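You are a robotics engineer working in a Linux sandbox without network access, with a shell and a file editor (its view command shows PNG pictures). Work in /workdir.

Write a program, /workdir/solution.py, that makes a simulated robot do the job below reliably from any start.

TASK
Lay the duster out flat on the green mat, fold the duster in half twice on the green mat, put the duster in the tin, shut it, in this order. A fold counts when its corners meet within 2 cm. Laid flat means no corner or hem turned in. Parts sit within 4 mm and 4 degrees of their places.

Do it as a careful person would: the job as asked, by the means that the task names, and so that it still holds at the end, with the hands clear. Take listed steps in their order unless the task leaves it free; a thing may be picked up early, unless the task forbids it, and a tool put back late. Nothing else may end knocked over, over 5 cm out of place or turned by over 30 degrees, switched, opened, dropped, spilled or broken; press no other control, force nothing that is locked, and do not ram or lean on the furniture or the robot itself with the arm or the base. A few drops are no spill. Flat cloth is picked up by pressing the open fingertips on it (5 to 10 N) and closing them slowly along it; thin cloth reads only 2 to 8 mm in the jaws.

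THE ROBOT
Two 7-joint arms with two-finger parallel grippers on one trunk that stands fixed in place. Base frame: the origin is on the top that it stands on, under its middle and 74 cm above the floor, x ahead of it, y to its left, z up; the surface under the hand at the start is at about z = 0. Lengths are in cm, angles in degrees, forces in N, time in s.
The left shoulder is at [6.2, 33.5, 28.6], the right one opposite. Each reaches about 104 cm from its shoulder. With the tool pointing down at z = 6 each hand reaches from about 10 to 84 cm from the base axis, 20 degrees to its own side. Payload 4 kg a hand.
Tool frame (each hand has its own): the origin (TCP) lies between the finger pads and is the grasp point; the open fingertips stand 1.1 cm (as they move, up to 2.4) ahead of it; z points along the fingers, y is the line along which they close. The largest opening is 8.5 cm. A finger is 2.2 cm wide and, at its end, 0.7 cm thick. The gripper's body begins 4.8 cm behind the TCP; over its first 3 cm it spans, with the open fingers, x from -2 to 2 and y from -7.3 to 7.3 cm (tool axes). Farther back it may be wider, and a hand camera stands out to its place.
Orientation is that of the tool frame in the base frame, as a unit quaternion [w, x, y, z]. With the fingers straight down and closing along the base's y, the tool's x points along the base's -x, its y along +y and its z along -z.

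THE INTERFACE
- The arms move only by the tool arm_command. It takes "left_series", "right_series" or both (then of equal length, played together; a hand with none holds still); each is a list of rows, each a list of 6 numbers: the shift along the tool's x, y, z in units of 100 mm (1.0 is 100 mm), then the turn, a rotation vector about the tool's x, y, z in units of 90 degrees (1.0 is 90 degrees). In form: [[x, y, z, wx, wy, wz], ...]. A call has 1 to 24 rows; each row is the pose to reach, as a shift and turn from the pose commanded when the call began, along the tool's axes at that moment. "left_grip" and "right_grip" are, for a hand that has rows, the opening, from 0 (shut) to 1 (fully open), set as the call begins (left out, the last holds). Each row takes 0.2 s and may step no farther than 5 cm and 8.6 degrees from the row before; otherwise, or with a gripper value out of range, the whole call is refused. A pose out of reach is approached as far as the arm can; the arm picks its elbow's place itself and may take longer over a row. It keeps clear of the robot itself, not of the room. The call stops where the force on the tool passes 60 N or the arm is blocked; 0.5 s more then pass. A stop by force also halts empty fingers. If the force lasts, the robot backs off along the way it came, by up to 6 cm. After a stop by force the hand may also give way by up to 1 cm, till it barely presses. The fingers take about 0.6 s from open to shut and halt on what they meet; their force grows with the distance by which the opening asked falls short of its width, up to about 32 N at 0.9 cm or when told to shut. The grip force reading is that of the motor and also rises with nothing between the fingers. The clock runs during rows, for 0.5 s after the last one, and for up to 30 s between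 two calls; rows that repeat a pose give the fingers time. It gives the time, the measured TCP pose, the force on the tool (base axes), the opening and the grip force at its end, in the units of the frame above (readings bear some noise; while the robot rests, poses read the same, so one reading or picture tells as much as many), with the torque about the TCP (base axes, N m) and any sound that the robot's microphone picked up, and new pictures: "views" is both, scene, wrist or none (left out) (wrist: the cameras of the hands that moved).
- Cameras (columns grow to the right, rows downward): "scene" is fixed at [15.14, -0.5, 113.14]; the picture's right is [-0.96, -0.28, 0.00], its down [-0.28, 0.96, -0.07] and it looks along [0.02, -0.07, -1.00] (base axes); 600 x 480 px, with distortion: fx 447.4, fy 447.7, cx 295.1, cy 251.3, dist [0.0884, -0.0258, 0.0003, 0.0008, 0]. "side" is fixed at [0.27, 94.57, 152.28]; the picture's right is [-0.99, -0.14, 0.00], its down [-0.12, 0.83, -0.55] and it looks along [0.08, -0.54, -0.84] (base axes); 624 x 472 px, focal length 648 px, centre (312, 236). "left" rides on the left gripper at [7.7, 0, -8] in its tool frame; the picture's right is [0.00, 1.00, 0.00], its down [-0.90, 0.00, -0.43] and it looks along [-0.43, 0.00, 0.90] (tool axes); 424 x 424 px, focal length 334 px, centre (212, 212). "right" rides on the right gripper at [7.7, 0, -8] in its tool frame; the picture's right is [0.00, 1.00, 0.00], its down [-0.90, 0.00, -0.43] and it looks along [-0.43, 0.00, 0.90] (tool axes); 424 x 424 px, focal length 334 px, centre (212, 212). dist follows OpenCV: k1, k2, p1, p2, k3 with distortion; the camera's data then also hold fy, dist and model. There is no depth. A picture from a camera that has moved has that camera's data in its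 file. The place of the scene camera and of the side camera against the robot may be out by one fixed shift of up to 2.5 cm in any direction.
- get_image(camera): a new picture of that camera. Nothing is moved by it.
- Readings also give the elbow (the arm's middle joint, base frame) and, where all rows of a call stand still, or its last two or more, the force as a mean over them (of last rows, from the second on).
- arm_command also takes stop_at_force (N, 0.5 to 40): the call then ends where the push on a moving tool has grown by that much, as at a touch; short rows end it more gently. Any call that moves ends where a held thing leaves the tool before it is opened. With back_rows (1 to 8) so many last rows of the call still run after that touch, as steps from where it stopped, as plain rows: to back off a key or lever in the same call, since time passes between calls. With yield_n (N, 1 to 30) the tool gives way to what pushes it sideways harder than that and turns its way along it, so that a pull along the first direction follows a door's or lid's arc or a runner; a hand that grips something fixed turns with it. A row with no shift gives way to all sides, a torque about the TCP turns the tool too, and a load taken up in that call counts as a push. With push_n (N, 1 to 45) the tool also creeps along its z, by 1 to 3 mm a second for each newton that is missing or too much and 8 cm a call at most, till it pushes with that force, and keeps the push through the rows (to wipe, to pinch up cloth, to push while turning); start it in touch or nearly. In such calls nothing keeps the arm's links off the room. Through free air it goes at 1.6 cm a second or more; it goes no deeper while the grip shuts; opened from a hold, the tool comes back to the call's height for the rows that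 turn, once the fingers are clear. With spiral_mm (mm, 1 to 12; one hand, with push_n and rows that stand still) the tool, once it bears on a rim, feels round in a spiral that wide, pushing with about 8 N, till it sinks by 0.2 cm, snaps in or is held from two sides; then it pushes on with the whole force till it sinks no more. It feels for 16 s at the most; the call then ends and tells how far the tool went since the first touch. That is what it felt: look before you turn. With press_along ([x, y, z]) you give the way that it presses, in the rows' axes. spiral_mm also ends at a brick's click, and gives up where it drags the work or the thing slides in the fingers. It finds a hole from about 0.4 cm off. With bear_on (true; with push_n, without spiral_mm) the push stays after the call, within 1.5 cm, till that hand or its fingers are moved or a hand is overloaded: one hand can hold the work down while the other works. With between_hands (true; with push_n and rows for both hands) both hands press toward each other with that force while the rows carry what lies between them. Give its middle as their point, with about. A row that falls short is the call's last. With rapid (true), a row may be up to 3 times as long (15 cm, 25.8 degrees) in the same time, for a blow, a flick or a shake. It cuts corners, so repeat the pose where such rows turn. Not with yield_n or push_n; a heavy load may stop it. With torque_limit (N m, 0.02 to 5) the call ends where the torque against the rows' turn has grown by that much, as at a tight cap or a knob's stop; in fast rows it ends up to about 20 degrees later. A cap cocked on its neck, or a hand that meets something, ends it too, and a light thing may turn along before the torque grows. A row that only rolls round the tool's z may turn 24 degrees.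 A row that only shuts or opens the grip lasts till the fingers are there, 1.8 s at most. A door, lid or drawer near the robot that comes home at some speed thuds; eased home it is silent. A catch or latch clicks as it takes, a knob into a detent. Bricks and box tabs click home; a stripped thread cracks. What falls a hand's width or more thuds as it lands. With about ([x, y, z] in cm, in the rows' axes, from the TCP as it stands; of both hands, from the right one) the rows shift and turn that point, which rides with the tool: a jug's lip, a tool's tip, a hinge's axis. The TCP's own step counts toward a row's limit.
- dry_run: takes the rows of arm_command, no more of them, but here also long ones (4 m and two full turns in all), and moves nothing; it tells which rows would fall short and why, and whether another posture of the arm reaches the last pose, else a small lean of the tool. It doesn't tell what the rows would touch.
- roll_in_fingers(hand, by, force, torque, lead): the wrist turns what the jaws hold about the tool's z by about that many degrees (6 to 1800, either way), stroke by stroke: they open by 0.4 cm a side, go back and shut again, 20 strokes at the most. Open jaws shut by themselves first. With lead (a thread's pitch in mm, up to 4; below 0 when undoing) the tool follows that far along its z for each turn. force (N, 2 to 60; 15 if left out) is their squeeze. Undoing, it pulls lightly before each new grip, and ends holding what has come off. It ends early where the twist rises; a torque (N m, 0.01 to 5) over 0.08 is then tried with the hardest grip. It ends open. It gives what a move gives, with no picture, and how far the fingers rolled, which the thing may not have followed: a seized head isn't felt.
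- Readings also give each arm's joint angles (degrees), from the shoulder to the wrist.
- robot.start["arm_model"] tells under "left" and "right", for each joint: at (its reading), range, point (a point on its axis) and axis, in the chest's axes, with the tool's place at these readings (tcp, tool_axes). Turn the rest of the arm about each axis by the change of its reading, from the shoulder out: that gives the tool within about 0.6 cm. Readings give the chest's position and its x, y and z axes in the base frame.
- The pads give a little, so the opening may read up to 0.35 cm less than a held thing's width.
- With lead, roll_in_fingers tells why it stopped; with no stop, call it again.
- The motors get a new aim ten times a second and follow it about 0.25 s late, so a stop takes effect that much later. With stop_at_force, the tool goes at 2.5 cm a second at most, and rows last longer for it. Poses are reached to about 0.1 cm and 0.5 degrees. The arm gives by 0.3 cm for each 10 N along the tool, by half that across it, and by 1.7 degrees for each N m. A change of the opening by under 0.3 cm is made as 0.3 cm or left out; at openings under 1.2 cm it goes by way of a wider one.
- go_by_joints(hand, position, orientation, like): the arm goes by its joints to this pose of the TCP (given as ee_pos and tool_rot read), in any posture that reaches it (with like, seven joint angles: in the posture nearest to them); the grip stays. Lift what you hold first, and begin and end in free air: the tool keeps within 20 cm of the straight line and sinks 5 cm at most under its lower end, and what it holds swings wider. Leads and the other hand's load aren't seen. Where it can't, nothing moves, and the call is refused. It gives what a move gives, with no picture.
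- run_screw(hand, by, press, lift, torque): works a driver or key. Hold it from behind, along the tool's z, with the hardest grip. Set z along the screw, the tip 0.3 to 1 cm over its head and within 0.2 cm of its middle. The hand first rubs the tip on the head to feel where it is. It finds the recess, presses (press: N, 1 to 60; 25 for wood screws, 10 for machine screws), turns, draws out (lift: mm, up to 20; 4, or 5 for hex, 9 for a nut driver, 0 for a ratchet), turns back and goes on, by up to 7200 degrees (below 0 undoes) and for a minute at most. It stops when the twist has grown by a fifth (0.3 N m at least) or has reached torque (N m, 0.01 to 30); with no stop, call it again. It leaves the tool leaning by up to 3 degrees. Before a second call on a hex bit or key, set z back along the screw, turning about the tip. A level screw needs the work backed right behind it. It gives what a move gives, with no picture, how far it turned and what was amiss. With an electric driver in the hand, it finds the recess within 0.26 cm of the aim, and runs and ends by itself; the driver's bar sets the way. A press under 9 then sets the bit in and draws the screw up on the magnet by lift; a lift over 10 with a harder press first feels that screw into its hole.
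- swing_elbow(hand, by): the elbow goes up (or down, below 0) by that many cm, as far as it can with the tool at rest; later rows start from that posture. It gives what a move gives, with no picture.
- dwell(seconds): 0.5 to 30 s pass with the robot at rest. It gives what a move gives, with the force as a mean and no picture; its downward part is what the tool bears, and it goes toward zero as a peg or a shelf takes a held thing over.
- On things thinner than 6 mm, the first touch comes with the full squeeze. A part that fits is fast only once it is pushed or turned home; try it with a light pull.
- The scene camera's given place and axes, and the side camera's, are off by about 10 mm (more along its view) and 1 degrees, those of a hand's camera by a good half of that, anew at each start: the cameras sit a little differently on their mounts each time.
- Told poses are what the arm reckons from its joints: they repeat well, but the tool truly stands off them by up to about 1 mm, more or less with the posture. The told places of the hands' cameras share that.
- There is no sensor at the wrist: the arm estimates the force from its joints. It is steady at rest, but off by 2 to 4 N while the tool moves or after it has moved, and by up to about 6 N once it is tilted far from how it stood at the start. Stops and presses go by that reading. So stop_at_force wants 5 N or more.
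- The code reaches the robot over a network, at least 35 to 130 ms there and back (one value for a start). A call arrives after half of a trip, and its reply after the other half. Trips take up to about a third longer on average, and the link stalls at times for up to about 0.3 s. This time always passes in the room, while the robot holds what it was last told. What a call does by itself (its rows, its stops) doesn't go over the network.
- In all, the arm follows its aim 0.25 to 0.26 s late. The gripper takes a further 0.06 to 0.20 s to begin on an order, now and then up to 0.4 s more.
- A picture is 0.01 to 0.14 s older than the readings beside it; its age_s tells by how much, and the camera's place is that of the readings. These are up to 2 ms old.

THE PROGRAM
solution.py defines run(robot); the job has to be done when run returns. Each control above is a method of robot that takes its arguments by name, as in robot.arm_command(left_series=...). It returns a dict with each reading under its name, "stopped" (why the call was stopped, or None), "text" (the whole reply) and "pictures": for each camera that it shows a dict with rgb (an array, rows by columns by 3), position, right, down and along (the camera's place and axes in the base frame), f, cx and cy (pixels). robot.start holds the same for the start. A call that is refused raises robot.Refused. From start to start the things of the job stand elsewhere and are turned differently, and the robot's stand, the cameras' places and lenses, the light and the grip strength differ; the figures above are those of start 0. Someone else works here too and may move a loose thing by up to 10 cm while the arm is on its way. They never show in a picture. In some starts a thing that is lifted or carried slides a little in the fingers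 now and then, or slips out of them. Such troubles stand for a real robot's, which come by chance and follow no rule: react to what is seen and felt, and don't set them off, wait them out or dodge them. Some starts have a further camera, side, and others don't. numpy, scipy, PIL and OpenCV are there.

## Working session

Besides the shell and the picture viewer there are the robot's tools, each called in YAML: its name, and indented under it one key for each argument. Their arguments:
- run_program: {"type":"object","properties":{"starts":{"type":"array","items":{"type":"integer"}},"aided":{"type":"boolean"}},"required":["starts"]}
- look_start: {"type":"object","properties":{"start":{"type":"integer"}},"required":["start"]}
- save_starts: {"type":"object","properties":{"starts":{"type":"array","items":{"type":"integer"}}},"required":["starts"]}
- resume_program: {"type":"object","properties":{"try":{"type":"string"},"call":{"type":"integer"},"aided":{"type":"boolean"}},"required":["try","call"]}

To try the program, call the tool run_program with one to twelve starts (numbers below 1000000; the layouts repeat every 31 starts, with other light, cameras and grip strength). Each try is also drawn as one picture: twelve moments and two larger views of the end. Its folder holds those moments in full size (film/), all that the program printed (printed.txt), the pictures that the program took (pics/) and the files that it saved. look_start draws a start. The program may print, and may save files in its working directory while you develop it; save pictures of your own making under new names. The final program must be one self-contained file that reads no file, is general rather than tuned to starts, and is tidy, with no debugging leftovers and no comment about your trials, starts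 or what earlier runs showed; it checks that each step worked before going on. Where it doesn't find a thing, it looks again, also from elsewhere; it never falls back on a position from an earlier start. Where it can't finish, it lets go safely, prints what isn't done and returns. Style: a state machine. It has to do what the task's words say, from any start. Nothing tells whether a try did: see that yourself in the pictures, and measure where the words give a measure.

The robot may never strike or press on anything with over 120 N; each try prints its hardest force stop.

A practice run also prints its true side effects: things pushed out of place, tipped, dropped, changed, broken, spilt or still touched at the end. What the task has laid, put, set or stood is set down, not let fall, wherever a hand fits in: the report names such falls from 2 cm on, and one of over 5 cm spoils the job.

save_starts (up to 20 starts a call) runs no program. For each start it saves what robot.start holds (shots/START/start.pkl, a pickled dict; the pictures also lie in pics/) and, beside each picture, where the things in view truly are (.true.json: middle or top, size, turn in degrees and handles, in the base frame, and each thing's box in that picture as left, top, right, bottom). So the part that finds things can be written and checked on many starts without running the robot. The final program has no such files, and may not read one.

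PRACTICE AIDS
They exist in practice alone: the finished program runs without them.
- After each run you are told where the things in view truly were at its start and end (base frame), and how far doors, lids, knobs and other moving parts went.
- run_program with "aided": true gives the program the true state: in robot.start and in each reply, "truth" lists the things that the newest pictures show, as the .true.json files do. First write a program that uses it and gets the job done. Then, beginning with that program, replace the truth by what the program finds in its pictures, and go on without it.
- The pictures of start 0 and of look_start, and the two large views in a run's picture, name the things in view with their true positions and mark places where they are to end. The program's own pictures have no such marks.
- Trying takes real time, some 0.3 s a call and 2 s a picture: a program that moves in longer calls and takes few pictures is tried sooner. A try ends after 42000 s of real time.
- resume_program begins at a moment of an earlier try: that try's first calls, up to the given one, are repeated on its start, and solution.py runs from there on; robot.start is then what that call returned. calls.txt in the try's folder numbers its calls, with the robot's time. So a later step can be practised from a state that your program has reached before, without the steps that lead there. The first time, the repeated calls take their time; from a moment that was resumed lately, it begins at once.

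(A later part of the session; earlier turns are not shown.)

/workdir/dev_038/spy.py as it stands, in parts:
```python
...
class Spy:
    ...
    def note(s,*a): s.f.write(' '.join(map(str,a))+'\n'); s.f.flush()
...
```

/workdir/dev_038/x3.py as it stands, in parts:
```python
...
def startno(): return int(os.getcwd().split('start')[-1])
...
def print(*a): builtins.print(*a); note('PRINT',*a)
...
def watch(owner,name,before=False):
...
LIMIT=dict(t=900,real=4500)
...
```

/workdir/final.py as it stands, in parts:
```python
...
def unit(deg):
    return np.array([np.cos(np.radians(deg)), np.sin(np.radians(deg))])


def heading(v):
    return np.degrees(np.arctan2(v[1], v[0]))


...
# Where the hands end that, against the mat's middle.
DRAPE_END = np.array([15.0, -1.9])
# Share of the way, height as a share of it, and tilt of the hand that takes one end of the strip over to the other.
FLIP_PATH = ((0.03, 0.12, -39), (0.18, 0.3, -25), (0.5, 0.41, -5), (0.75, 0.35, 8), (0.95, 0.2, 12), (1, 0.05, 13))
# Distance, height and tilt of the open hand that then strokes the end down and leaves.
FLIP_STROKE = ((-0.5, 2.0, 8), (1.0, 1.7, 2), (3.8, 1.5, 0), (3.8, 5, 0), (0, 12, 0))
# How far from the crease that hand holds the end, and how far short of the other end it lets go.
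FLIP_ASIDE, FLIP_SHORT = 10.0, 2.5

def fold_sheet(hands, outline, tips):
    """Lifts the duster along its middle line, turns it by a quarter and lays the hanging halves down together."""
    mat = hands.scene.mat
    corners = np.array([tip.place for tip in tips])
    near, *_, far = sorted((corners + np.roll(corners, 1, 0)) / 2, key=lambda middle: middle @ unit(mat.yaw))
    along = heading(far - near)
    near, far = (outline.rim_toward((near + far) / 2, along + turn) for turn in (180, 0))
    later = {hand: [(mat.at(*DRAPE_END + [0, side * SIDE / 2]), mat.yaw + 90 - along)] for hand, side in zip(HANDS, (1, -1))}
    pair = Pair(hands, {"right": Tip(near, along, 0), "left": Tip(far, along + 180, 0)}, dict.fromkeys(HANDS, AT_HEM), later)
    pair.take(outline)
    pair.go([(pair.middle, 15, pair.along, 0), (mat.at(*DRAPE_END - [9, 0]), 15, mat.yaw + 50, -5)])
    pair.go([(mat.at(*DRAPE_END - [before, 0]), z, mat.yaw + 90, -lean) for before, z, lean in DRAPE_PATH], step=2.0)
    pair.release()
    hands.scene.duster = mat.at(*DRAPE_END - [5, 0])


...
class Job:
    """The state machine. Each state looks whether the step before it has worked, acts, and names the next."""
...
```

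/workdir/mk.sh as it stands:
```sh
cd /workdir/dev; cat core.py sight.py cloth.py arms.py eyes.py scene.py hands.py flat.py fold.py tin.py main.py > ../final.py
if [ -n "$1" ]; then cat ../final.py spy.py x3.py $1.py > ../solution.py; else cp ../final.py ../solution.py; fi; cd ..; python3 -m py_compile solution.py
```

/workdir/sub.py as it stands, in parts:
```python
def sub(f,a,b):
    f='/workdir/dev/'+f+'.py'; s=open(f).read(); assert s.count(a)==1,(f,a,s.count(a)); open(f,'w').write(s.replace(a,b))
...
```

```bash
cd /workdir; A=20,15,21 python3 st.py 400 4 039_start26:50-240; grep -n "^== flaws\|^== misfit\|^>> \|^PRINT" runs/039_start26/log.txt | cut -c1-220 | head -40
```

```text
88:>> move_tin [. . R([47.71, -20.53] 24.4 [18.6, 18.6] t5.0)]
136:== flaws [[Tip([-1.1, -13.9] 319 q0.00) Tip([-1.3, -24.7] 409 q0.00) Tip([8.9, -26.1] 499 q0.00) Tip([11.5, -5.6] 589 q1.01)]] -> [23.38 3.74]
137:>> drag [. 0]
138:>> take [. left [9.9, -8.2, 0.3, 69.7, -0.7, -1.9] Tip([11.5, -5.6] -122 q1.00) [3.00 3.60 7.50 0 0.00 0.00]]
167:>> trail [. left -122.26 False]
193:== flaws [[Tip([18.3, 18.4] 332 q0.00) Tip([16.1, 2.5] 422 q0.98) Tip([42.8, 9.7] 512 q0.99) Tip([31.8, 29.3] 602 q0.00)]] -> [13.11 3.40]
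195:>> lay [. Pair(c0.1 along15 {left:Tip([42.8, 9.7] 155 q0.98) right:Tip([16.1, 2.5] 55 q0.97)} {left:[37.8, 9.1, 0.3, 20.4, -1.9, -0.7] right:[20.7, 4.6, 0.3, 190.3, 2.0, 0.4]})]
196:>> take [Pair(c0.1 along15 {left:Tip([42.8, 9.7] 155 q0.98) right:Tip([16.1, 2.5] 55 q0.97)} {left:[37.8, 9.1, 0.3, 20.4, -1.9, -0.7] right:[20.7, 4.6, 0.3, 190.3, 2.0, 0.4]})]
197:>> take [. right [20.7, 4.6, 0.3, 190.3, 2.0, 0.4] Tip([16.1, 2.5] 55 q0.97) [1.70 4.00 7.00 -45.00 3.70 0.00]]
228:>> take [. left [37.8, 9.1, 0.3, 20.4, -1.9, -0.7] Tip([42.8, 9.7] 155 q0.98) [1.70 4.00 7.00 45.00 3.70 0.00]]
268:>> stretch [Pair(c0.1 along14 {left:Tip([42.8, 9.7] 155 q0.98) right:Tip([16.1, 2.5] 55 q0.97)} {left:[37.8, 9.1, 0.3, 20.4, -1.9, -0.7] right:[20.7, 4.6, 0.3, 190.3, 2.0, 0.4]}) 19.60]
288:>> release [Pair(c0.1 along14 {left:Tip([42.8, 9.7] 155 q0.98) right:Tip([16.1, 2.5] 55 q0.97)} {left:[37.8, 9.1, 0.3, 20.4, -1.9, -0.7] right:[20.7, 4.6, 0.3, 190.3, 2.0, 0.4]}) 5.00]
321:== flaws [[Tip([7.7, 24.0] 327 q0.05) Tip([12.7, -2.8] 417 q0.85) Tip([38.9, 2.9] 507 q0.99) Tip([33.2, 29.9] 597 q0.96)]] -> [1.46 1.45]
322:>> place [. R([22.7, 13.14] 102.4 [27.8, 27.8] t0.0) [Tip([7.7, 24.0] 327 q0.05) Tip([12.7, -2.8] 417 q0.85) Tip([38.9, 2.9] 507 q0.99) Tip([33.2, 29.9] 597 q0.96)]]
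324:>> tug [. Tip([7.7, 24.0] 327 q0.05) [-10.0, 0.4] 7.22]
358:== flaws [[Tip([-2.1, 24.4] 337 q0.13) Tip([8.8, -1.0] 427 q0.98) Tip([32.3, 8.6] 517 q0.97) Tip([22.1, 34.4] 607 q0.95)]] -> [1.23 1.48]
359:>> smooth [. R([14.55, 16.26] 111.7 [27.8, 27.8] t0.0) [Tip([-2.1, 24.4] 337 q0.13) Tip([8.8, -1.0] 427 q0.98) Tip([32.3, 8.6] 517 q0.97) Tip([22.1, 34.4] 607 q0.95)] 0]
360:>> tug [. Tip([22.1, 34.4] 607 q0.95) [0.5, 1.1]]
412:== flaws [[Tip([22.6, 35.0] 246 q0.98) Tip([-2.2, 22.7] 336 q0.13) Tip([8.9, -0.7] 426 q1.01) Tip([32.3, 9.1] 516 q0.99)]] -> [1.96 1.44]
413:>> smooth [. R([14.78, 16.77] 21.3 [27.8, 27.8] t0.0) [Tip([22.6, 35.0] 246 q0.98) Tip([-2.2, 22.7] 336 q0.13) Tip([8.9, -0.7] 426 q1.01) Tip([32.3, 9.1] 516 q0.99)] 1]
414:>> tug [. Tip([32.3, 9.1] 516 q0.99) [1.7, -0.8]]
450:== flaws [[Tip([23.6, 34.7] 247 q1.00) Tip([-1.7, 22.7] 337 q0.12) Tip([8.5, -0.9] 427 q0.98) Tip([33.8, 8.5] 517 q0.91)]] -> [0.88 1.42]
451:>> smooth [. R([15.92, 16.49] 21.8 [27.8, 27.8] t0.0) [Tip([23.6, 34.7] 247 q1.00) Tip([-1.7, 22.7] 337 q0.12) Tip([8.5, -0.9] 427 q0.98) Tip([33.8, 8.5] 517 q0.91)] 2]
452:>> tug [. Tip([23.6, 34.7] 247 q1.00) [0.2, 0.4]]
485:== flaws [[Tip([23.5, 34.7] 247 q0.98) Tip([-1.8, 22.6] 337 q0.19) Tip([8.3, -1.1] 427 q0.99) Tip([33.7, 8.6] 517 q0.94)]] -> [0.94 1.32]
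487:>> take [Pair(c0.5 along23 {right:Tip([3.2, 10.7] 23 q0.00) left:Tip([28.6, 21.7] 203 q0.00)} {left:[26.7, 20.9, 0.5, -156.7, 9.2, 4.0] right:[5.0, 11.5, 0.3, 23.3, 1.8, 0.8]})]
488:>> take [. right [5.0, 11.5, 0.3, 23.3, 1.8, 0.8] Tip([3.2, 10.7] 23 q0.00) [2.00 3.60 7.50 0 0.00 0.00]]
518:>> take [. left [26.7, 20.9, 0.5, -156.7, 9.2, 4.0] Tip([28.6, 21.7] 203 q0.00) [2.00 3.60 7.50 0 0.00 0.00]]
564:>> release [Pair(c0.5 along90 {right:Tip([3.2, 10.7] 23 q0.00) left:Tip([28.6, 21.7] 203 q0.00)} {left:[26.7, 20.9, 0.5, -156.7, 9.2, 4.0] right:[5.0, 11.5, 0.3, 23.3, 1.8, 0.8]})]
577:>> V aside 9.0 layers 0.25
596:== misfit [R([24.12, 15.17] 89.1 [27.8, 14.1] t0.0)] -> [1.60 0.08]
597:>> scoop [. R([24.12, 15.17] 89.1 [27.8, 14.1] t0.0) 9.00]
721:== misfit [R([24.42, 22.71] 0.2 [14.1, 14.1] t0.0)] -> [1.36 1.37]
734:>> move_tin [. . R([37.71, -10.53] 24.4 [18.6, 18.6] t5.0)]
764:>> V aside 9.0 layers 0.25
775:== misfit [R([24.44, 22.9] 90.3 [14.1, 14.1] t0.0)] -> [1.37 1.33]
776:>> S0
871:PRINT ENOUGH
```

View /workdir/m.png

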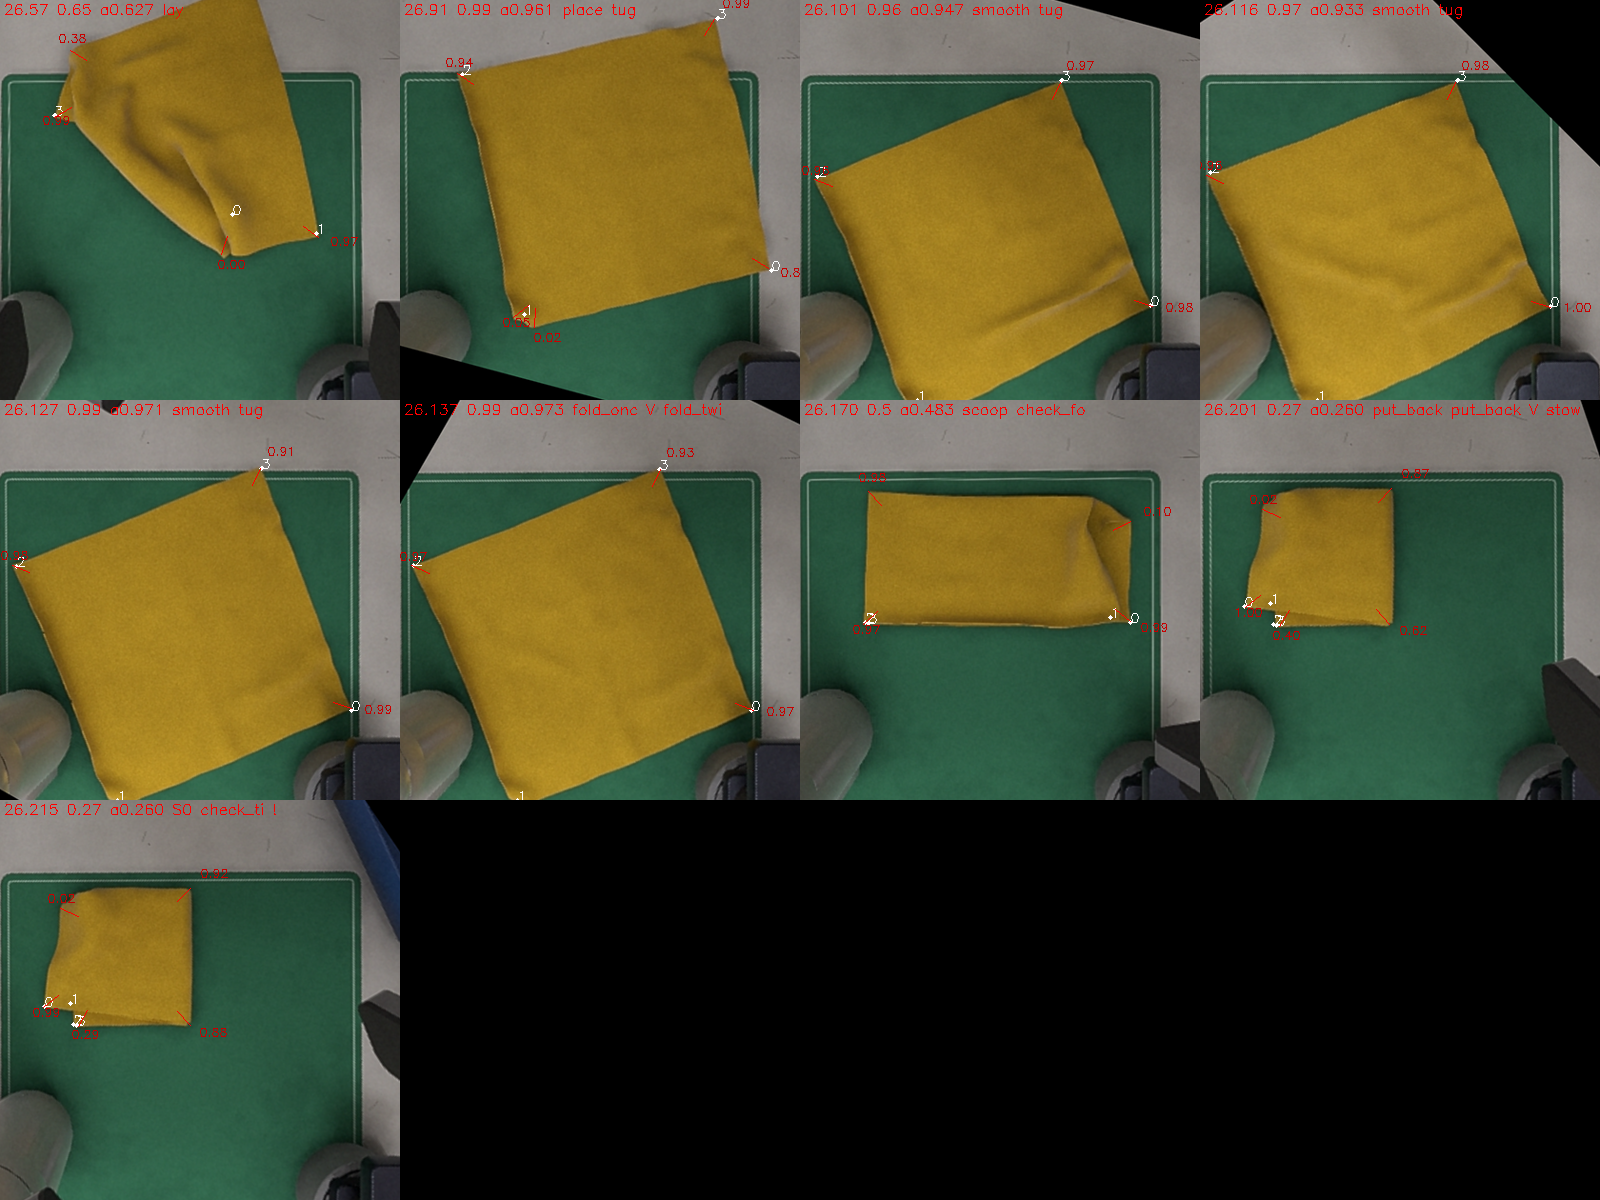

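```bash
cd /workdir; cp -r dev dev_039; cat sub.py; python3 - <<'E'
from sub import *
sub('fold',"""DRAPE_END = np.array([15.0, -1.9])
""","""DRAPE_END = np.array([15.0, -1.9])
# The right hand grips so far off the hem's middle: the upper half is drawn back a little when its corner is raised.
DRAPE_SKEW = 0.5
""")
sub('fold',"FLIP_ASIDE, FLIP_SHORT = 10.0, 2.5","FLIP_ASIDE, FLIP_SHORT = 10.0, 3.6")
sub('fold',"""    along = heading(far - near)
    near, far =""","""    near = near + DRAPE_SKEW * unit(heading(far - near) - 90)
    along = heading(far - near)
    near, far =""")
E
cat > dev/st6.py <<'E'

STARTS=[int(s) for s in '125 126 128 129 135 139 140 141 143 144 145 146'.split()]
def idx(): return STARTS.index(startno()) if startno() in STARTS else startno()%12
LIMIT.update(t=950,real=4600)
_begin=begin
def begin(robot):
    global AT_PACKET
    AT_PACKET=AT_PACKET._replace(opening=[5.2,6.2][idx()%2]); return _begin(robot)
_take_packet=take_packet
def take_packet(hands,outline,packet):
    note('>> S%d'%(idx()%2)); return _take_packet(hands,outline,packet)
watch(None,'straighten_strip',True)
def looking(name):
    f=getattr(Job,name)
    def g(self):
        LIMIT['look']=1; note('>> V aside',FLIP_ASIDE,'layers',DRAPE_SKEW)
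        try: return f(self)
        finally: LIMIT['look']=0
    setattr(Job,name,g)
looking('fold_twice'); looking('stow')
_so=Job.start_over
def start_over(self):
    print('START OVER'); return _so(self)
Job.start_over=start_over
E
sh mk.sh st6; cat ff.sh; timeout 500 sh ff.sh 1 2>&1 | tail -12
```

```text
def sub(f,a,b):
    f='/workdir/dev/'+f+'.py'; s=open(f).read(); assert s.count(a)==1,(f,a,s.count(a)); open(f,'w').write(s.replace(a,b))
def cut(f,a,b,new):
    f='/workdir/dev/'+f+'.py'; s=open(f).read(); assert s.count(a)==1,(f,a,s.count(a)); i=s.index(a); j=s.index(b,i+1) if b else len(s); open(f,'w').write(s[:i]+new+s[j:])
for n in "$@"; do (V=1 timeout 550 python3 dev/fake.py $n 2>&1 | grep -v '^[0-9]' | sed 's/^STATE //' | cut -c1-150 | uniq | tail -22 | tr '\n' ';' > /tmp/f$n.txt) & done; wait; for n in "$@"; do echo "[$n] $(cat /tmp/f$n.txt)"; done
[1] find_things 0 0;make_room 22 31.4;make_room 31 45.0;spread 33 47.6;spread 52 74.8;spread 88 135.6;spread 101 156.6;spread 114 181.4;fold_once 121 197.8;fold_twice 148 244.6;check_folds 182 297.6;put_back 184 300.6;put_back 193 316.0;stow 195 318.6;check_tin 220 360.4;shut 222 362.6;sim 380 cpu 28;
```

run_program:
  starts: [125,126,128,129,135,139,140,141,143,144,145,146]
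  aided: true

```text
start 125: the program ran to its end; ended at 724 s after 355 calls; force stops 0; side effects: none; picture: runs/040_start125/film.png
truly, at the start (base frame, cm): duster middle [5.0, -14.7, 1.8], its own corners [[0.4, -10.9, 0.1], [0.7, -24.5, 0.1], [6.0, -25.1, 3.4], [10.7, -6.0, 0.1]], 35% lying open; green mat top [15.0, 17.0, 0.2], turned -90.0 degrees; tin top [43.7, -6.2, 0.5], turned 14.0 degrees; tin middle [43.8, -6.2, 2.6], turned 14.0 degrees; tin lid middle [40.9, -32.4, 1.8], turned -85.0 degrees
truly, at the end (base frame, cm): duster middle [23.9, 19.4, 0.8], its own corners [[19.5, 3.2, 0.9], [10.0, 27.6, 1.9], [32.7, 34.2, 0.5], [34.4, 9.4, 0.1]], 70% lying open; green mat top [15.0, 17.0, 0.2], turned -90.0 degrees; tin top [53.9, -6.3, 0.4], turned 0.0 degrees; tin middle [53.9, -6.3, 2.5], turned 0.0 degrees; tin lid middle [40.9, -32.4, 1.8], turned -85.0 degrees; new screen middle [24.0, 46.5, 1.3], turned -90.0 degrees; screen rest middle [23.5, 46.5, 0.6], turned -90.0 degrees; yellow scrap tray middle [8.0, 45.5, 1.3], turned -90.0 degrees; keypad phone leaflet middle [43.4, 64.0, 13.3], turned -90.0 degrees
START OVER
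ENOUGH

start 126: the program ran to its end; ended at 479 s after 216 calls; force stops 0; side effects: none; picture: runs/040_start126/film.png
truly, at the start (base frame, cm): duster middle [5.7, -14.9, 1.7], its own corners [[2.1, -11.6, 0.1], [3.3, -24.8, 0.1], [6.3, -25.8, 1.2], [14.4, -6.0, 0.1]], 36% lying open; green mat top [15.0, 17.0, 0.2], turned -90.0 degrees; tin top [42.1, -11.9, 0.4], turned -159.0 degrees; tin middle [42.1, -11.9, 2.5], turned -159.0 degrees; tin lid middle [27.0, -42.7, 1.8], turned 136.0 degrees
truly, at the end (base frame, cm): duster middle [42.0, -11.6, 1.0], its own corners [[34.2, -9.2, 1.1], [33.2, -9.7, 1.0], [32.4, -7.6, 0.9], [33.9, -7.3, 0.6]], 27% lying open; green mat top [15.0, 17.0, 0.2], turned -90.0 degrees; tin top [42.4, -12.0, 0.4], turned -158.0 degrees; tin middle [42.4, -12.0, 2.5], turned -158.0 degrees; tin lid middle [42.4, -12.0, 6.1], turned 112.0 degrees; red battery cover middle [17.5, 64.0, 2.4], turned -90.0 degrees; inner frame middle [17.5, 64.0, 2.4], turned -90.0 degrees; keypad phone leaflet middle [43.4, 64.0, 13.3], turned -90.0 degrees; new screen middle [24.0, 46.5, 1.3], turned -90.0 degrees; screen rest middle [23.5, 46.5, 0.6], turned -90.0 degrees; yellow scrap tray middle [8.0, 45.5, 1.3], turned -90.0 degrees

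start 128: the program ran to its end; ended at 504 s after 232 calls; force stops 0; side effects: none; picture: runs/040_start128/film.png
truly, at the start (base frame, cm): duster middle [9.5, -15.5, 1.7], its own corners [[5.4, -13.0, 0.1], [11.1, -24.6, 0.6], [14.1, -25.8, 0.5], [13.3, -2.4, 0.1]], 39% lying open; green mat top [15.0, 17.0, 0.2], turned -90.0 degrees; tin top [41.3, -15.0, 0.4], turned -140.0 degrees; tin middle [41.3, -15.0, 2.5], turned -140.0 degrees; tin lid middle [27.8, -41.8, 1.8], turned -78.0 degrees
truly, at the end (base frame, cm): duster middle [41.6, -14.9, 0.9], its own corners [[33.4, -15.1, 1.3], [33.1, -15.1, 1.1], [31.4, -13.4, 1.0], [32.1, -14.5, 0.6]], 28% lying open; green mat top [15.0, 17.0, 0.2], turned -90.0 degrees; tin top [41.7, -15.0, 0.4], turned -139.0 degrees; tin middle [41.7, -15.0, 2.5], turned -139.0 degrees; tin lid middle [41.8, -15.0, 6.1], turned -49.0 degrees; red battery cover middle [17.5, 64.0, 2.4], turned -90.0 degrees; inner frame middle [17.5, 64.0, 2.4], turned -90.0 degrees; keypad phone leaflet middle [43.4, 64.0, 13.3], turned -90.0 degrees; new screen middle [24.0, 46.5, 1.3], turned -90.0 degrees; screen rest middle [23.5, 46.5, 0.6], turned -90.0 degrees; yellow scrap tray middle [8.0, 45.5, 1.3], turned -90.0 degrees

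start 129: the program ran to its end; ended at 471 s after 217 calls; force stops 0; side effects: none; picture: runs/040_start129/film.png
truly, at the start (base frame, cm): duster middle [7.7, -16.3, 1.8], its own corners [[2.5, -15.2, 0.1], [7.8, -26.5, 0.1], [8.5, -26.4, 0.5], [12.1, -3.9, 0.1]], 30% lying open; green mat top [15.0, 17.0, 0.2], turned -90.0 degrees; tin top [45.0, -8.5, 0.4], turned -13.0 degrees; tin middle [45.0, -8.5, 2.5], turned -13.0 degrees; tin lid middle [37.2, -36.5, 1.8], turned -63.0 degrees
truly, at the end (base frame, cm): duster middle [44.6, -9.9, 0.9], its own corners [[38.9, -2.4, 0.9], [41.0, -1.3, 1.1], [39.4, -2.7, 0.8], [39.8, -2.3, 0.8]], 27% lying open; green mat top [15.0, 17.0, 0.2], turned -90.0 degrees; tin top [45.1, -8.6, 0.4], turned -13.0 degrees; tin middle [45.1, -8.6, 2.5], turned -13.0 degrees; tin lid middle [45.1, -8.6, 6.1], turned -104.0 degrees; red battery cover middle [17.5, 64.0, 2.4], turned -90.0 degrees; inner frame middle [17.5, 64.0, 2.4], turned -90.0 degrees; keypad phone leaflet middle [43.4, 64.0, 13.3], turned -90.0 degrees; new screen middle [24.0, 46.5, 1.3], turned -90.0 degrees; screen rest middle [23.5, 46.5, 0.6], turned -90.0 degrees; yellow scrap tray middle [8.0, 45.5, 1.3], turned -90.0 degrees

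start 135: the program ran to its end; ended at 444 s after 213 calls; force stops 0; side effects: none; picture: runs/040_start135/film.png
truly, at the start (base frame, cm): duster middle [7.4, -16.6, 1.5], its own corners [[6.2, -13.6, 0.1], [5.0, -26.4, 2.2], [8.5, -26.6, 0.1], [14.1, -4.7, 0.1]], 35% lying open; green mat top [15.0, 17.0, 0.2], turned -90.0 degrees; tin top [41.4, -9.1, 0.4], turned -145.0 degrees; tin middle [41.4, -9.1, 2.5], turned -145.0 degrees; tin lid middle [32.9, -38.6, 1.8], turned -163.0 degrees
truly, at the end (base frame, cm): duster middle [41.2, -9.1, 1.0], its own corners [[31.9, -9.6, 0.7], [32.3, -7.1, 1.1], [31.7, -8.4, 0.7], [32.4, -8.3, 0.5]], 27% lying open; green mat top [15.0, 17.0, 0.2], turned -90.0 degrees; tin top [41.6, -9.2, 0.4], turned -145.0 degrees; tin middle [41.6, -9.2, 2.5], turned -145.0 degrees; tin lid middle [41.7, -9.3, 6.1], turned -145.0 degrees; keypad phone leaflet middle [43.4, 64.0, 13.3], turned -90.0 degrees; new screen middle [24.0, 46.5, 1.3], turned -90.0 degrees; screen rest middle [23.5, 46.5, 0.6], turned -90.0 degrees; yellow scrap tray middle [8.0, 45.5, 1.3], turned -90.0 degrees

start 139: the program ran to its end; ended at 824 s after 436 calls; force stops 0; side effects: none; picture: runs/040_start139/film.png
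truly, at the start (base frame, cm): duster middle [8.5, -16.4, 1.4], its own corners [[6.7, -13.1, 0.1], [5.7, -26.5, 0.1], [8.9, -26.9, 0.1], [12.5, -7.2, 0.1]], 32% lying open; green mat top [15.0, 17.0, 0.2], turned -90.0 degrees; tin top [40.8, -14.2, 0.4], turned -88.0 degrees; tin middle [40.8, -14.2, 2.5], turned -88.0 degrees; tin lid middle [41.6, -40.0, 1.8], turned 34.0 degrees
truly, at the end (base frame, cm): duster middle [22.9, 15.4, 0.5], its own corners [[38.7, 6.4, 0.5], [14.4, -0.7, 0.3], [6.2, 23.4, 1.7], [31.9, 22.8, 1.3]], 81% lying open; green mat top [15.0, 17.0, 0.2], turned -90.0 degrees; tin top [53.0, -14.0, 0.4], turned -90.0 degrees; tin middle [53.0, -14.0, 2.5], turned -90.0 degrees; tin lid middle [41.6, -40.0, 1.8], turned 34.0 degrees; new screen middle [24.0, 46.5, 1.3], turned -90.0 degrees; screen rest middle [23.5, 46.5, 0.6], turned -90.0 degrees; yellow scrap tray middle [8.0, 45.5, 1.3], turned -90.0 degrees; keypad phone leaflet middle [43.4, 64.0, 13.3], turned -90.0 degrees; red battery cover middle [17.5, 64.0, 2.4], turned -90.0 degrees; inner frame middle [17.5, 64.0, 2.4], turned -90.0 degrees
spread: the duster does not come into the fingers
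spread: the duster does not come into the fingers
ENOUGH

start 140: the program ran to its end; ended at 552 s after 268 calls; force stops 0; side effects: none; picture: runs/040_start140/film.png
truly, at the start (base frame, cm): duster middle [6.5, -16.4, 1.9], its own corners [[2.0, -12.1, 0.1], [3.5, -24.8, 0.2], [3.7, -22.7, 0.3], [14.1, -4.4, 0.2]], 27% lying open; green mat top [15.0, 17.0, 0.2], turned -90.0 degrees; tin top [37.9, -13.7, 0.4], turned 18.0 degrees; tin middle [37.9, -13.7, 2.5], turned 18.0 degrees; tin lid middle [34.2, -42.9, 1.8], turned 23.0 degrees
truly, at the end (base frame, cm): duster middle [39.1, -15.8, 1.2], its own corners [[31.4, -10.0, 1.1], [33.1, -9.2, 0.9], [33.3, -10.5, 1.4], [31.9, -11.2, 0.5]], 25% lying open; green mat top [15.0, 17.0, 0.2], turned -90.0 degrees; tin top [38.0, -13.8, 0.4], turned 18.0 degrees; tin middle [38.0, -13.8, 2.5], turned 18.0 degrees; tin lid middle [38.1, -13.9, 6.1], turned 18.0 degrees; red battery cover middle [17.5, 64.0, 2.4], turned -90.0 degrees; inner frame middle [17.5, 64.0, 2.4], turned -90.0 degrees; keypad phone leaflet middle [43.4, 64.0, 13.3], turned -90.0 degrees; new screen middle [24.0, 46.5, 1.3], turned -90.0 degrees; screen rest middle [23.5, 46.5, 0.6], turned -90.0 degrees; yellow scrap tray middle [8.0, 45.5, 1.3], turned -90.0 degrees

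start 141: the program ran to its end; ended at 471 s after 230 calls; force stops 0; side effects: none; picture: runs/040_start141/film.png
truly, at the start (base frame, cm): duster middle [5.8, -16.9, 1.6], its own corners [[4.5, -13.2, 0.1], [4.4, -25.8, 0.2], [6.6, -27.1, 0.1], [14.0, -6.1, 0.1]], 34% lying open; green mat top [15.0, 17.0, 0.2], turned -90.0 degrees; tin top [36.8, -12.3, 0.4], turned -82.0 degrees; tin middle [36.8, -12.3, 2.5], turned -82.0 degrees; tin lid middle [41.7, -38.4, 1.8], turned 111.0 degrees
truly, at the end (base frame, cm): duster middle [36.5, -12.6, 1.0], its own corners [[28.4, -8.9, 1.0], [29.9, -6.9, 0.9], [28.6, -7.8, 0.7], [29.3, -5.9, 0.5]], 27% lying open; green mat top [15.0, 17.0, 0.2], turned -90.0 degrees; tin top [36.9, -12.4, 0.4], turned -82.0 degrees; tin middle [36.9, -12.4, 2.5], turned -82.0 degrees; tin lid middle [36.9, -12.4, 6.1], turned 97.0 degrees; keypad phone leaflet middle [43.4, 64.0, 13.3], turned -90.0 degrees; new screen middle [24.0, 46.5, 1.3], turned -90.0 degrees; screen rest middle [23.5, 46.5, 0.6], turned -90.0 degrees; yellow scrap tray middle [8.0, 45.5, 1.3], turned -90.0 degrees

start 143: the program ran to its end; ended at 582 s after 272 calls; force stops 0; side effects: none; picture: runs/040_start143/film.png
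truly, at the start (base frame, cm): duster middle [11.2, -17.8, 1.9], its own corners [[6.4, -14.6, 0.1], [10.1, -27.7, 0.6], [17.0, -27.5, 0.2], [15.0, -5.8, 0.2]], 35% lying open; green mat top [15.0, 17.0, 0.2], turned -90.0 degrees; tin top [32.1, -17.3, 0.4], turned -89.0 degrees; tin middle [32.1, -17.3, 2.5], turned -89.0 degrees; tin lid middle [29.7, -44.0, 1.8], turned 13.0 degrees
truly, at the end (base frame, cm): duster middle [32.2, -17.4, 0.9], its own corners [[24.6, -12.6, 1.0], [26.8, -10.6, 1.5], [25.2, -11.3, 0.9], [25.6, -10.5, 0.5]], 27% lying open; green mat top [15.0, 17.0, 0.2], turned -90.0 degrees; tin top [32.2, -17.4, 0.4], turned -89.0 degrees; tin middle [32.2, -17.4, 2.5], turned -89.0 degrees; tin lid middle [32.2, -17.4, 6.1], turned 0.0 degrees; keypad phone leaflet middle [43.4, 64.0, 13.3], turned -90.0 degrees; new screen middle [24.0, 46.5, 1.3], turned -90.0 degrees; screen rest middle [23.5, 46.5, 0.6], turned -90.0 degrees; yellow scrap tray middle [8.0, 45.5, 1.3], turned -90.0 degrees

start 144: the program ran to its end; ended at 484 s after 238 calls; force stops 0; side effects: none; picture: runs/040_start144/film.png
truly, at the start (base frame, cm): duster middle [9.0, -16.4, 1.8], its own corners [[4.9, -11.6, 0.1], [5.7, -23.6, 0.2], [12.4, -27.9, 0.1], [15.7, -4.9, 0.2]], 35% lying open; green mat top [15.0, 17.0, 0.2], turned -90.0 degrees; tin top [48.9, 1.9, 0.4], turned 79.0 degrees; tin middle [48.9, 1.9, 2.5], turned 79.0 degrees; tin lid middle [39.7, -37.2, 1.8], turned -146.0 degrees
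truly, at the end (base frame, cm): duster middle [49.6, 1.6, 0.9], its own corners [[43.1, -5.3, 0.7], [41.6, -2.7, 0.9], [42.1, -3.5, 0.7], [41.9, -3.2, 0.6]], 27% lying open; green mat top [15.0, 17.0, 0.2], turned -90.0 degrees; tin top [49.1, 2.0, 0.4], turned 79.0 degrees; tin middle [49.1, 2.0, 2.5], turned 79.0 degrees; tin lid middle [49.1, 2.0, 6.1], turned 168.0 degrees; red battery cover middle [17.5, 64.0, 2.4], turned -90.0 degrees; inner frame middle [17.5, 64.0, 2.4], turned -90.0 degrees; keypad phone leaflet middle [43.4, 64.0, 13.3], turned -90.0 degrees; new screen middle [24.0, 46.5, 1.3], turned -90.0 degrees; screen rest middle [23.5, 46.5, 0.6], turned -90.0 degrees; yellow scrap tray middle [8.0, 45.5, 1.3], turned -90.0 degrees

start 145: the program ran to its end; ended at 773 s after 367 calls; force stops 0; side effects: none; picture: runs/040_start145/film.png
truly, at the start (base frame, cm): duster middle [9.9, -14.8, 1.7], its own corners [[5.4, -10.1, 0.1], [6.1, -22.1, 1.2], [11.0, -24.4, 3.0], [14.9, -2.1, 0.1]], 35% lying open; green mat top [15.0, 17.0, 0.2], turned -90.0 degrees; tin top [45.0, -9.9, 0.4], turned 134.0 degrees; tin middle [45.0, -9.9, 2.5], turned 134.0 degrees; tin lid middle [42.0, -38.3, 1.8], turned 36.0 degrees
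truly, at the end (base frame, cm): duster middle [46.2, -11.3, 1.2], its own corners [[36.9, -13.8, 0.6], [48.1, -9.3, 0.5], [36.9, -11.5, 0.5], [36.9, -10.6, 0.6]], 26% lying open; green mat top [15.0, 17.0, 0.2], turned -90.0 degrees; tin top [45.0, -9.8, 0.4], turned 134.0 degrees; tin middle [45.0, -9.8, 2.5], turned 134.0 degrees; tin lid middle [42.0, -38.3, 1.8], turned 36.0 degrees; red battery cover middle [17.5, 64.0, 2.4], turned -90.0 degrees; inner frame middle [17.5, 64.0, 2.4], turned -90.0 degrees; keypad phone leaflet middle [43.4, 64.0, 13.3], turned -90.0 degrees; new screen middle [24.0, 46.5, 1.3], turned -90.0 degrees; screen rest middle [23.5, 46.5, 0.6], turned -90.0 degrees; yellow scrap tray middle [8.0, 45.5, 1.3], turned -90.0 degrees
ENOUGH

start 146: the program ran to its end; ended at 494 s after 229 calls; force stops 0; side effects: none; picture: runs/040_start146/film.png
truly, at the start (base frame, cm): duster middle [6.4, -16.7, 2.0], its own corners [[4.3, -12.2, 0.1], [3.0, -26.5, 0.1], [9.0, -27.5, 0.1], [12.1, -6.0, 0.1]], 35% lying open; green mat top [15.0, 17.0, 0.2], turned -90.0 degrees; tin top [36.5, -13.7, 0.4], turned 95.0 degrees; tin middle [36.5, -13.7, 2.5], turned 95.0 degrees; tin lid middle [34.8, -42.9, 1.8], turned 176.0 degrees
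truly, at the end (base frame, cm): duster middle [36.7, -13.2, 0.8], its own corners [[29.5, -7.5, 1.4], [31.2, -6.0, 1.0], [30.0, -6.6, 0.9], [30.3, -6.7, 0.6]], 27% lying open; green mat top [15.0, 17.0, 0.2], turned -90.0 degrees; tin top [36.7, -13.9, 0.4], turned 95.0 degrees; tin middle [36.7, -13.9, 2.5], turned 95.0 degrees; tin lid middle [36.8, -13.9, 6.1], turned -175.0 degrees; red battery cover middle [17.5, 64.0, 2.4], turned -90.0 degrees; inner frame middle [17.5, 64.0, 2.4], turned -90.0 degrees; keypad phone leaflet middle [43.4, 64.0, 13.3], turned -90.0 degrees; new screen middle [24.0, 46.5, 1.3], turned -90.0 degrees; screen rest middle [23.5, 46.5, 0.6], turned -90.0 degrees; yellow scrap tray middle [8.0, 45.5, 1.3], turned -90.0 degrees
```

```bash
cd /workdir; python3 t19.py 040; python3 t18.py 040 | cut -c1-250
```

```text
125 10.0/0.5 S0  f1 [ 0.7  1.5][ 0.2  0.0] | fol 3.0 [ 0.8  2.6][ 1.7  2.5][ 0.4  0.0] z1.0 | tin 17.0 [-0.1 -1.1][ 3.9  4.5][ 15.4   5.9] at[-7.4  8.0]
126 10.0/0.5 S1  f1 [ 3.1 -1.0][ 0.1  1.5] | fol 2.4 [ 0.2  0.9][ 2.1  1.1][ 0.0  1.2] z0.2 | tin 2.5 [-1.5 -2.0][-0.4 -1.9][-1.5  0.3] at[-6.1  7.5]
128 10.0/0.5 S0  f1 [-1.2  0.9][ 0.2  1.1] | fol 1.8 [ 1.5 -0.1][ 1.1  0.2][ 0.1  0.9] z0.8 | tin 2.6 [ 0.6 -1.3][ 0.4 -1.1][ 0.2  1.3] at[-6.9  6.7] | tin 2.6 [ 0.6 -1.3][ 0.4 -1.1][ 0.2  1.3] at[-6.9  6.7]
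129 10.0/0.5 S1  f1 [ 0.4 -0.3][-0.5 -0.2] | fol 2.2 [-1.0 -0.5][ 0.6  0.9][-0.3 -0.6] z0.4 | tin 2.4 [-0.9 -0.3][ 0.9  1.2][-0.3 -0.5] at[-6.6  4.9]
135 10.0/0.5 S0  f1 [ 0.0  0.0][-0.1 -0.2] | fol 2.2 [-0.7 -0.9][ 0.9  0.5][-0.2 -0.6] z0.7 | tin 2.6 [-1.1 -0.8][ 0.7  1.0][-0.5  0.3] at[-7.1  6.1]
139              
140 10.0/0.5 S0  f1 [-0.6  1.0][ 0.4  0.7] | fol 2.9 [ 2.5  1.1][ 1.6  1.1][ 0.0  0.7] z0.9 | tin 2.4 [ 1.5  0.2][ 1.8  1.5][-0.1  1.3] at[-5.0  4.4]
141 10.0/0.5 S1  f1 [ 0.3  0.0][ 0.1 -0.2] | fol 2.1 [-0.6 -0.9][ 1.0  0.4][-0.1 -0.6] z0.5 | tin 3.2 [-1.3 -2.8][ 0.6 -1.1][-0.9 -1.8] at[-6.6  7.5] | tin 3.2 [-1.3 -2.8][ 0.6 -1.1][-0.9 -1.8] at[-6.6  7.5]
143 10.0/0.5 S0  f1 [ 0.1  0.2][-0.1 -0.4] | fol 2.7 [-1.1 -0.7][ 1.0  0.9][-0.3 -0.8] z0.8 | tin 3.0 [-1.0 -2.1][ 1.2 -0.1][-0.4 -0.8] at[-6.5  7.0] | tin 3.0 [-1.0 -2.1][ 1.2 -0.1][-0.4 -0.8] at[-6.5  7.0] | tin 3.0 [-1.0 -2.1][ 1.2 -0.1][-0.4 -0.8] at[-6.5  7.0] | tin 3.0 [-1.0 -2.1][ 1.2 -0.1][-0.4 -0.8] at[-6.5  7.0]
144 10.0/0.5 S1  f1 [ 0.2  0.0][ 0.0 -0.1] | fol 3.1 [-1.9 -1.4][ 0.5  0.6][-0.1 -0.5] z0.3 | tin 3.0 [-1.8 -1.6][ 0.4  0.4][-0.3 -0.3] at[-6.5  6.1] | tin 3.0 [-1.8 -1.6][ 0.4  0.4][-0.3 -0.3] at[-6.5  6.1]
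145 10.0/0.5 S0  f1 [ 0.0  0.0][ 0.1 -0.2] | fol 2.5 [-1.3 -0.4][ 0.7  1.0][-0.2 -0.6] z0.6
146 10.0/0.5 S1  f1 [ 0.2  0.1][ 0.4  0.6] | fol 2.0 [-0.7 -0.1][ 0.8  1.0][ 0.1  0.1] z0.8 | tin 2.3 [-0.9 -0.7][ 1.0  0.6][-0.3  0.0] at[-5.7  7.7] | tin 2.3 [-0.9 -0.7][ 1.0  0.6][-0.3  0.1] at[-5.7  7.7]
runs/040_start125
  flat@185 0.98 z[0.4, 0.1, 1.6, 1.7]
  V aside 10.0 layers 0.5
  f1@212 [0.7 2.2]
     pinch  True w0.28
  check_folds@245 max3.0 xy3.0 z[1.4, 0.4, 0.8, 0.3] top2.0
  V aside 10.0 layers 0.5
  S0
     pinch  True w1.0
  check_tin@283 max17.0 xy16.9 z[0.9, 1.2, 0.1, 2.5] top6.6
  PRINT START OVER
runs/040_start126
  flat@100 0.98 z[0.3, 0.7, 1.0, 0.5]
  V aside 10.0 layers 0.5
  f1@127 [1.5 3.3]
     pinch  True w0.91
  check_folds@160 max2.4 xy2.4 z[0.7, 0.8, 0.7, 0.6] top3.8
  V aside 10.0 layers 0.5
  S1
     pinch  True w0.47
  check_tin@201 max2.5 xy2.5 z[1.1, 1.0, 0.9, 0.6] top3.5
runs/040_start128
  flat@108 0.98 z[0.5, 1.0, 1.1, 0.3]
  V aside 10.0 layers 0.5
  f1@135 [1.3 1.5]
     pinch  True w0.24
  check_folds@168 max1.8 xy1.7 z[1.2, 0.7, 0.6, 0.4] top3.8
  V aside 10.0 layers 0.5
  S0
     pinch  True w0.6
  check_tin@205 max2.6 xy2.6 z[1.3, 1.1, 1.0, 0.6] top2.9
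  check_tin@218 max2.6 xy2.6 z[1.3, 1.1, 1.0, 0.6] top2.9
runs/040_start129
  flat@104 0.98 z[0.3, 1.0, 0.9, 0.3]
  V aside 10.0 layers 0.5
  f1@131 [0.6 0.7]
     pinch  True w0.28
  check_folds@164 max2.2 xy2.1 z[0.9, 1.3, 0.8, 0.9] top2.7
  V aside 10.0 layers 0.5
  S1
     pinch  True w0.81
  check_tin@203 max2.4 xy2.4 z[0.9, 1.1, 0.8, 0.8] top2.5
runs/040_start135
  flat@101 0.98 z[0.3, 0.3, 1.0, 0.8]
  V aside 10.0 layers 0.5
  f1@128 [0.2 1.2]
     pinch  True w0.24
  check_folds@161 max2.2 xy2.1 z[0.5, 1.0, 0.4, 0.3] top2.5
  V aside 10.0 layers 0.5
  S0
     pinch  True w1.09
  check_tin@198 max2.6 xy2.5 z[0.7, 1.1, 0.7, 0.5] top3.1
runs/040_start139
  PRINT spread: the duster does not come into the fingers
  PRINT spread: the duster does not come into the fingers
runs/040_start140
  flat@139 0.98 z[1.2, 1.3, 0.5, 0.3]
  V aside 10.0 layers 0.5
  f1@166 [1.4 1.7]
     pinch  True w0.89
  check_folds@199 max2.9 xy2.7 z[0.6, 0.6, 1.2, 0.3] top3.4
  V aside 10.0 layers 0.5
  S0
     pinch  True w0.36
     pinch  True w0.4
  check_tin@253 max2.4 xy2.3 z[1.1, 0.9, 1.4, 0.5] top4.2
runs/040_start141
  flat@102 0.98 z[0.3, 1.0, 0.9, 0.3]
  V aside 10.0 layers 0.5
  f1@129 [0.8 0.9]
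     pinch  True w0.22
  check_folds@162 max2.1 xy2.1 z[0.8, 0.5, 0.5, 0.3] top2.5
  V aside 10.0 layers 0.5
  S1
     pinch  True w0.78
  check_tin@201 max3.2 xy3.1 z[1.0, 0.9, 0.7, 0.5] top2.8
  check_tin@213 max3.2 xy3.1 z[1.0, 0.9, 0.7, 0.5] top2.8
runs/040_start143
  flat@113 0.95 z[0.5, 0.5, 1.4, 0.3]
  V aside 10.0 layers 0.5
  f1@140 [0.4 0.9]
     pinch  True w0.25
  check_folds@173 max2.7 xy2.6 z[0.6, 1.1, 0.5, 0.3] top3.6
  V aside 10.0 layers 0.5
  S0
     pinch  True w0.56
  check_tin@219 max3.0 xy3.0 z[1.0, 1.5, 0.9, 0.5] top2.4
  check_tin@232 max3.0 xy3.0 z[1.0, 1.5, 0.9, 0.5] top2.4
  check_tin@243 max3.0 xy3.0 z[1.0, 1.5, 0.9, 0.5] top2.4
  check_tin@257 max3.0 xy3.0 z[1.0, 1.5, 0.9, 0.5] top2.4
runs/040_start144
  flat@112 0.98 z[0.3, 0.8, 0.8, 0.3]
  V aside 10.0 layers 0.5
  f1@139 [0.7 0.7]
     pinch  True w0.24
  check_folds@172 max3.1 xy3.1 z[0.3, 0.6, 0.5, 0.3] top2.0
  V aside 10.0 layers 0.5
  S1
     pinch  True w0.52
  check_tin@211 max3.0 xy3.0 z[0.7, 0.9, 0.7, 0.6] top2.6
  check_tin@221 max3.0 xy3.0 z[0.7, 0.9, 0.7, 0.6] top2.6
runs/040_start145
  flat@252 0.98 z[0.7, 2.8, 1.3, 0.9]
  V aside 10.0 layers 0.5
  f1@279 [0.7 1.1]
     pinch  True w0.26
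  check_folds@312 max2.5 xy2.4 z[0.9, 0.3, 0.5, 0.3] top3.7
  V aside 10.0 layers 0.5
  S0
     pinch  True w0.36
     pinch  True w0.53
runs/040_start146
  flat@100 0.98 z[0.5, 0.8, 1.2, 0.3]
  V aside 10.0 layers 0.5
  f1@127 [0.9 0.9]
     pinch  True w0.25
  check_folds@160 max2.0 xy1.9 z[1.7, 1.0, 1.0, 0.9] top2.3
  V aside 10.0 layers 0.5
  S1
     pinch  True w1.15
  check_tin@199 max2.3 xy2.3 z[1.4, 1.0, 0.9, 0.6] top2.0
  check_tin@212 max2.3 xy2.3 z[1.4, 1.0, 0.9, 0.6] top2.0
```

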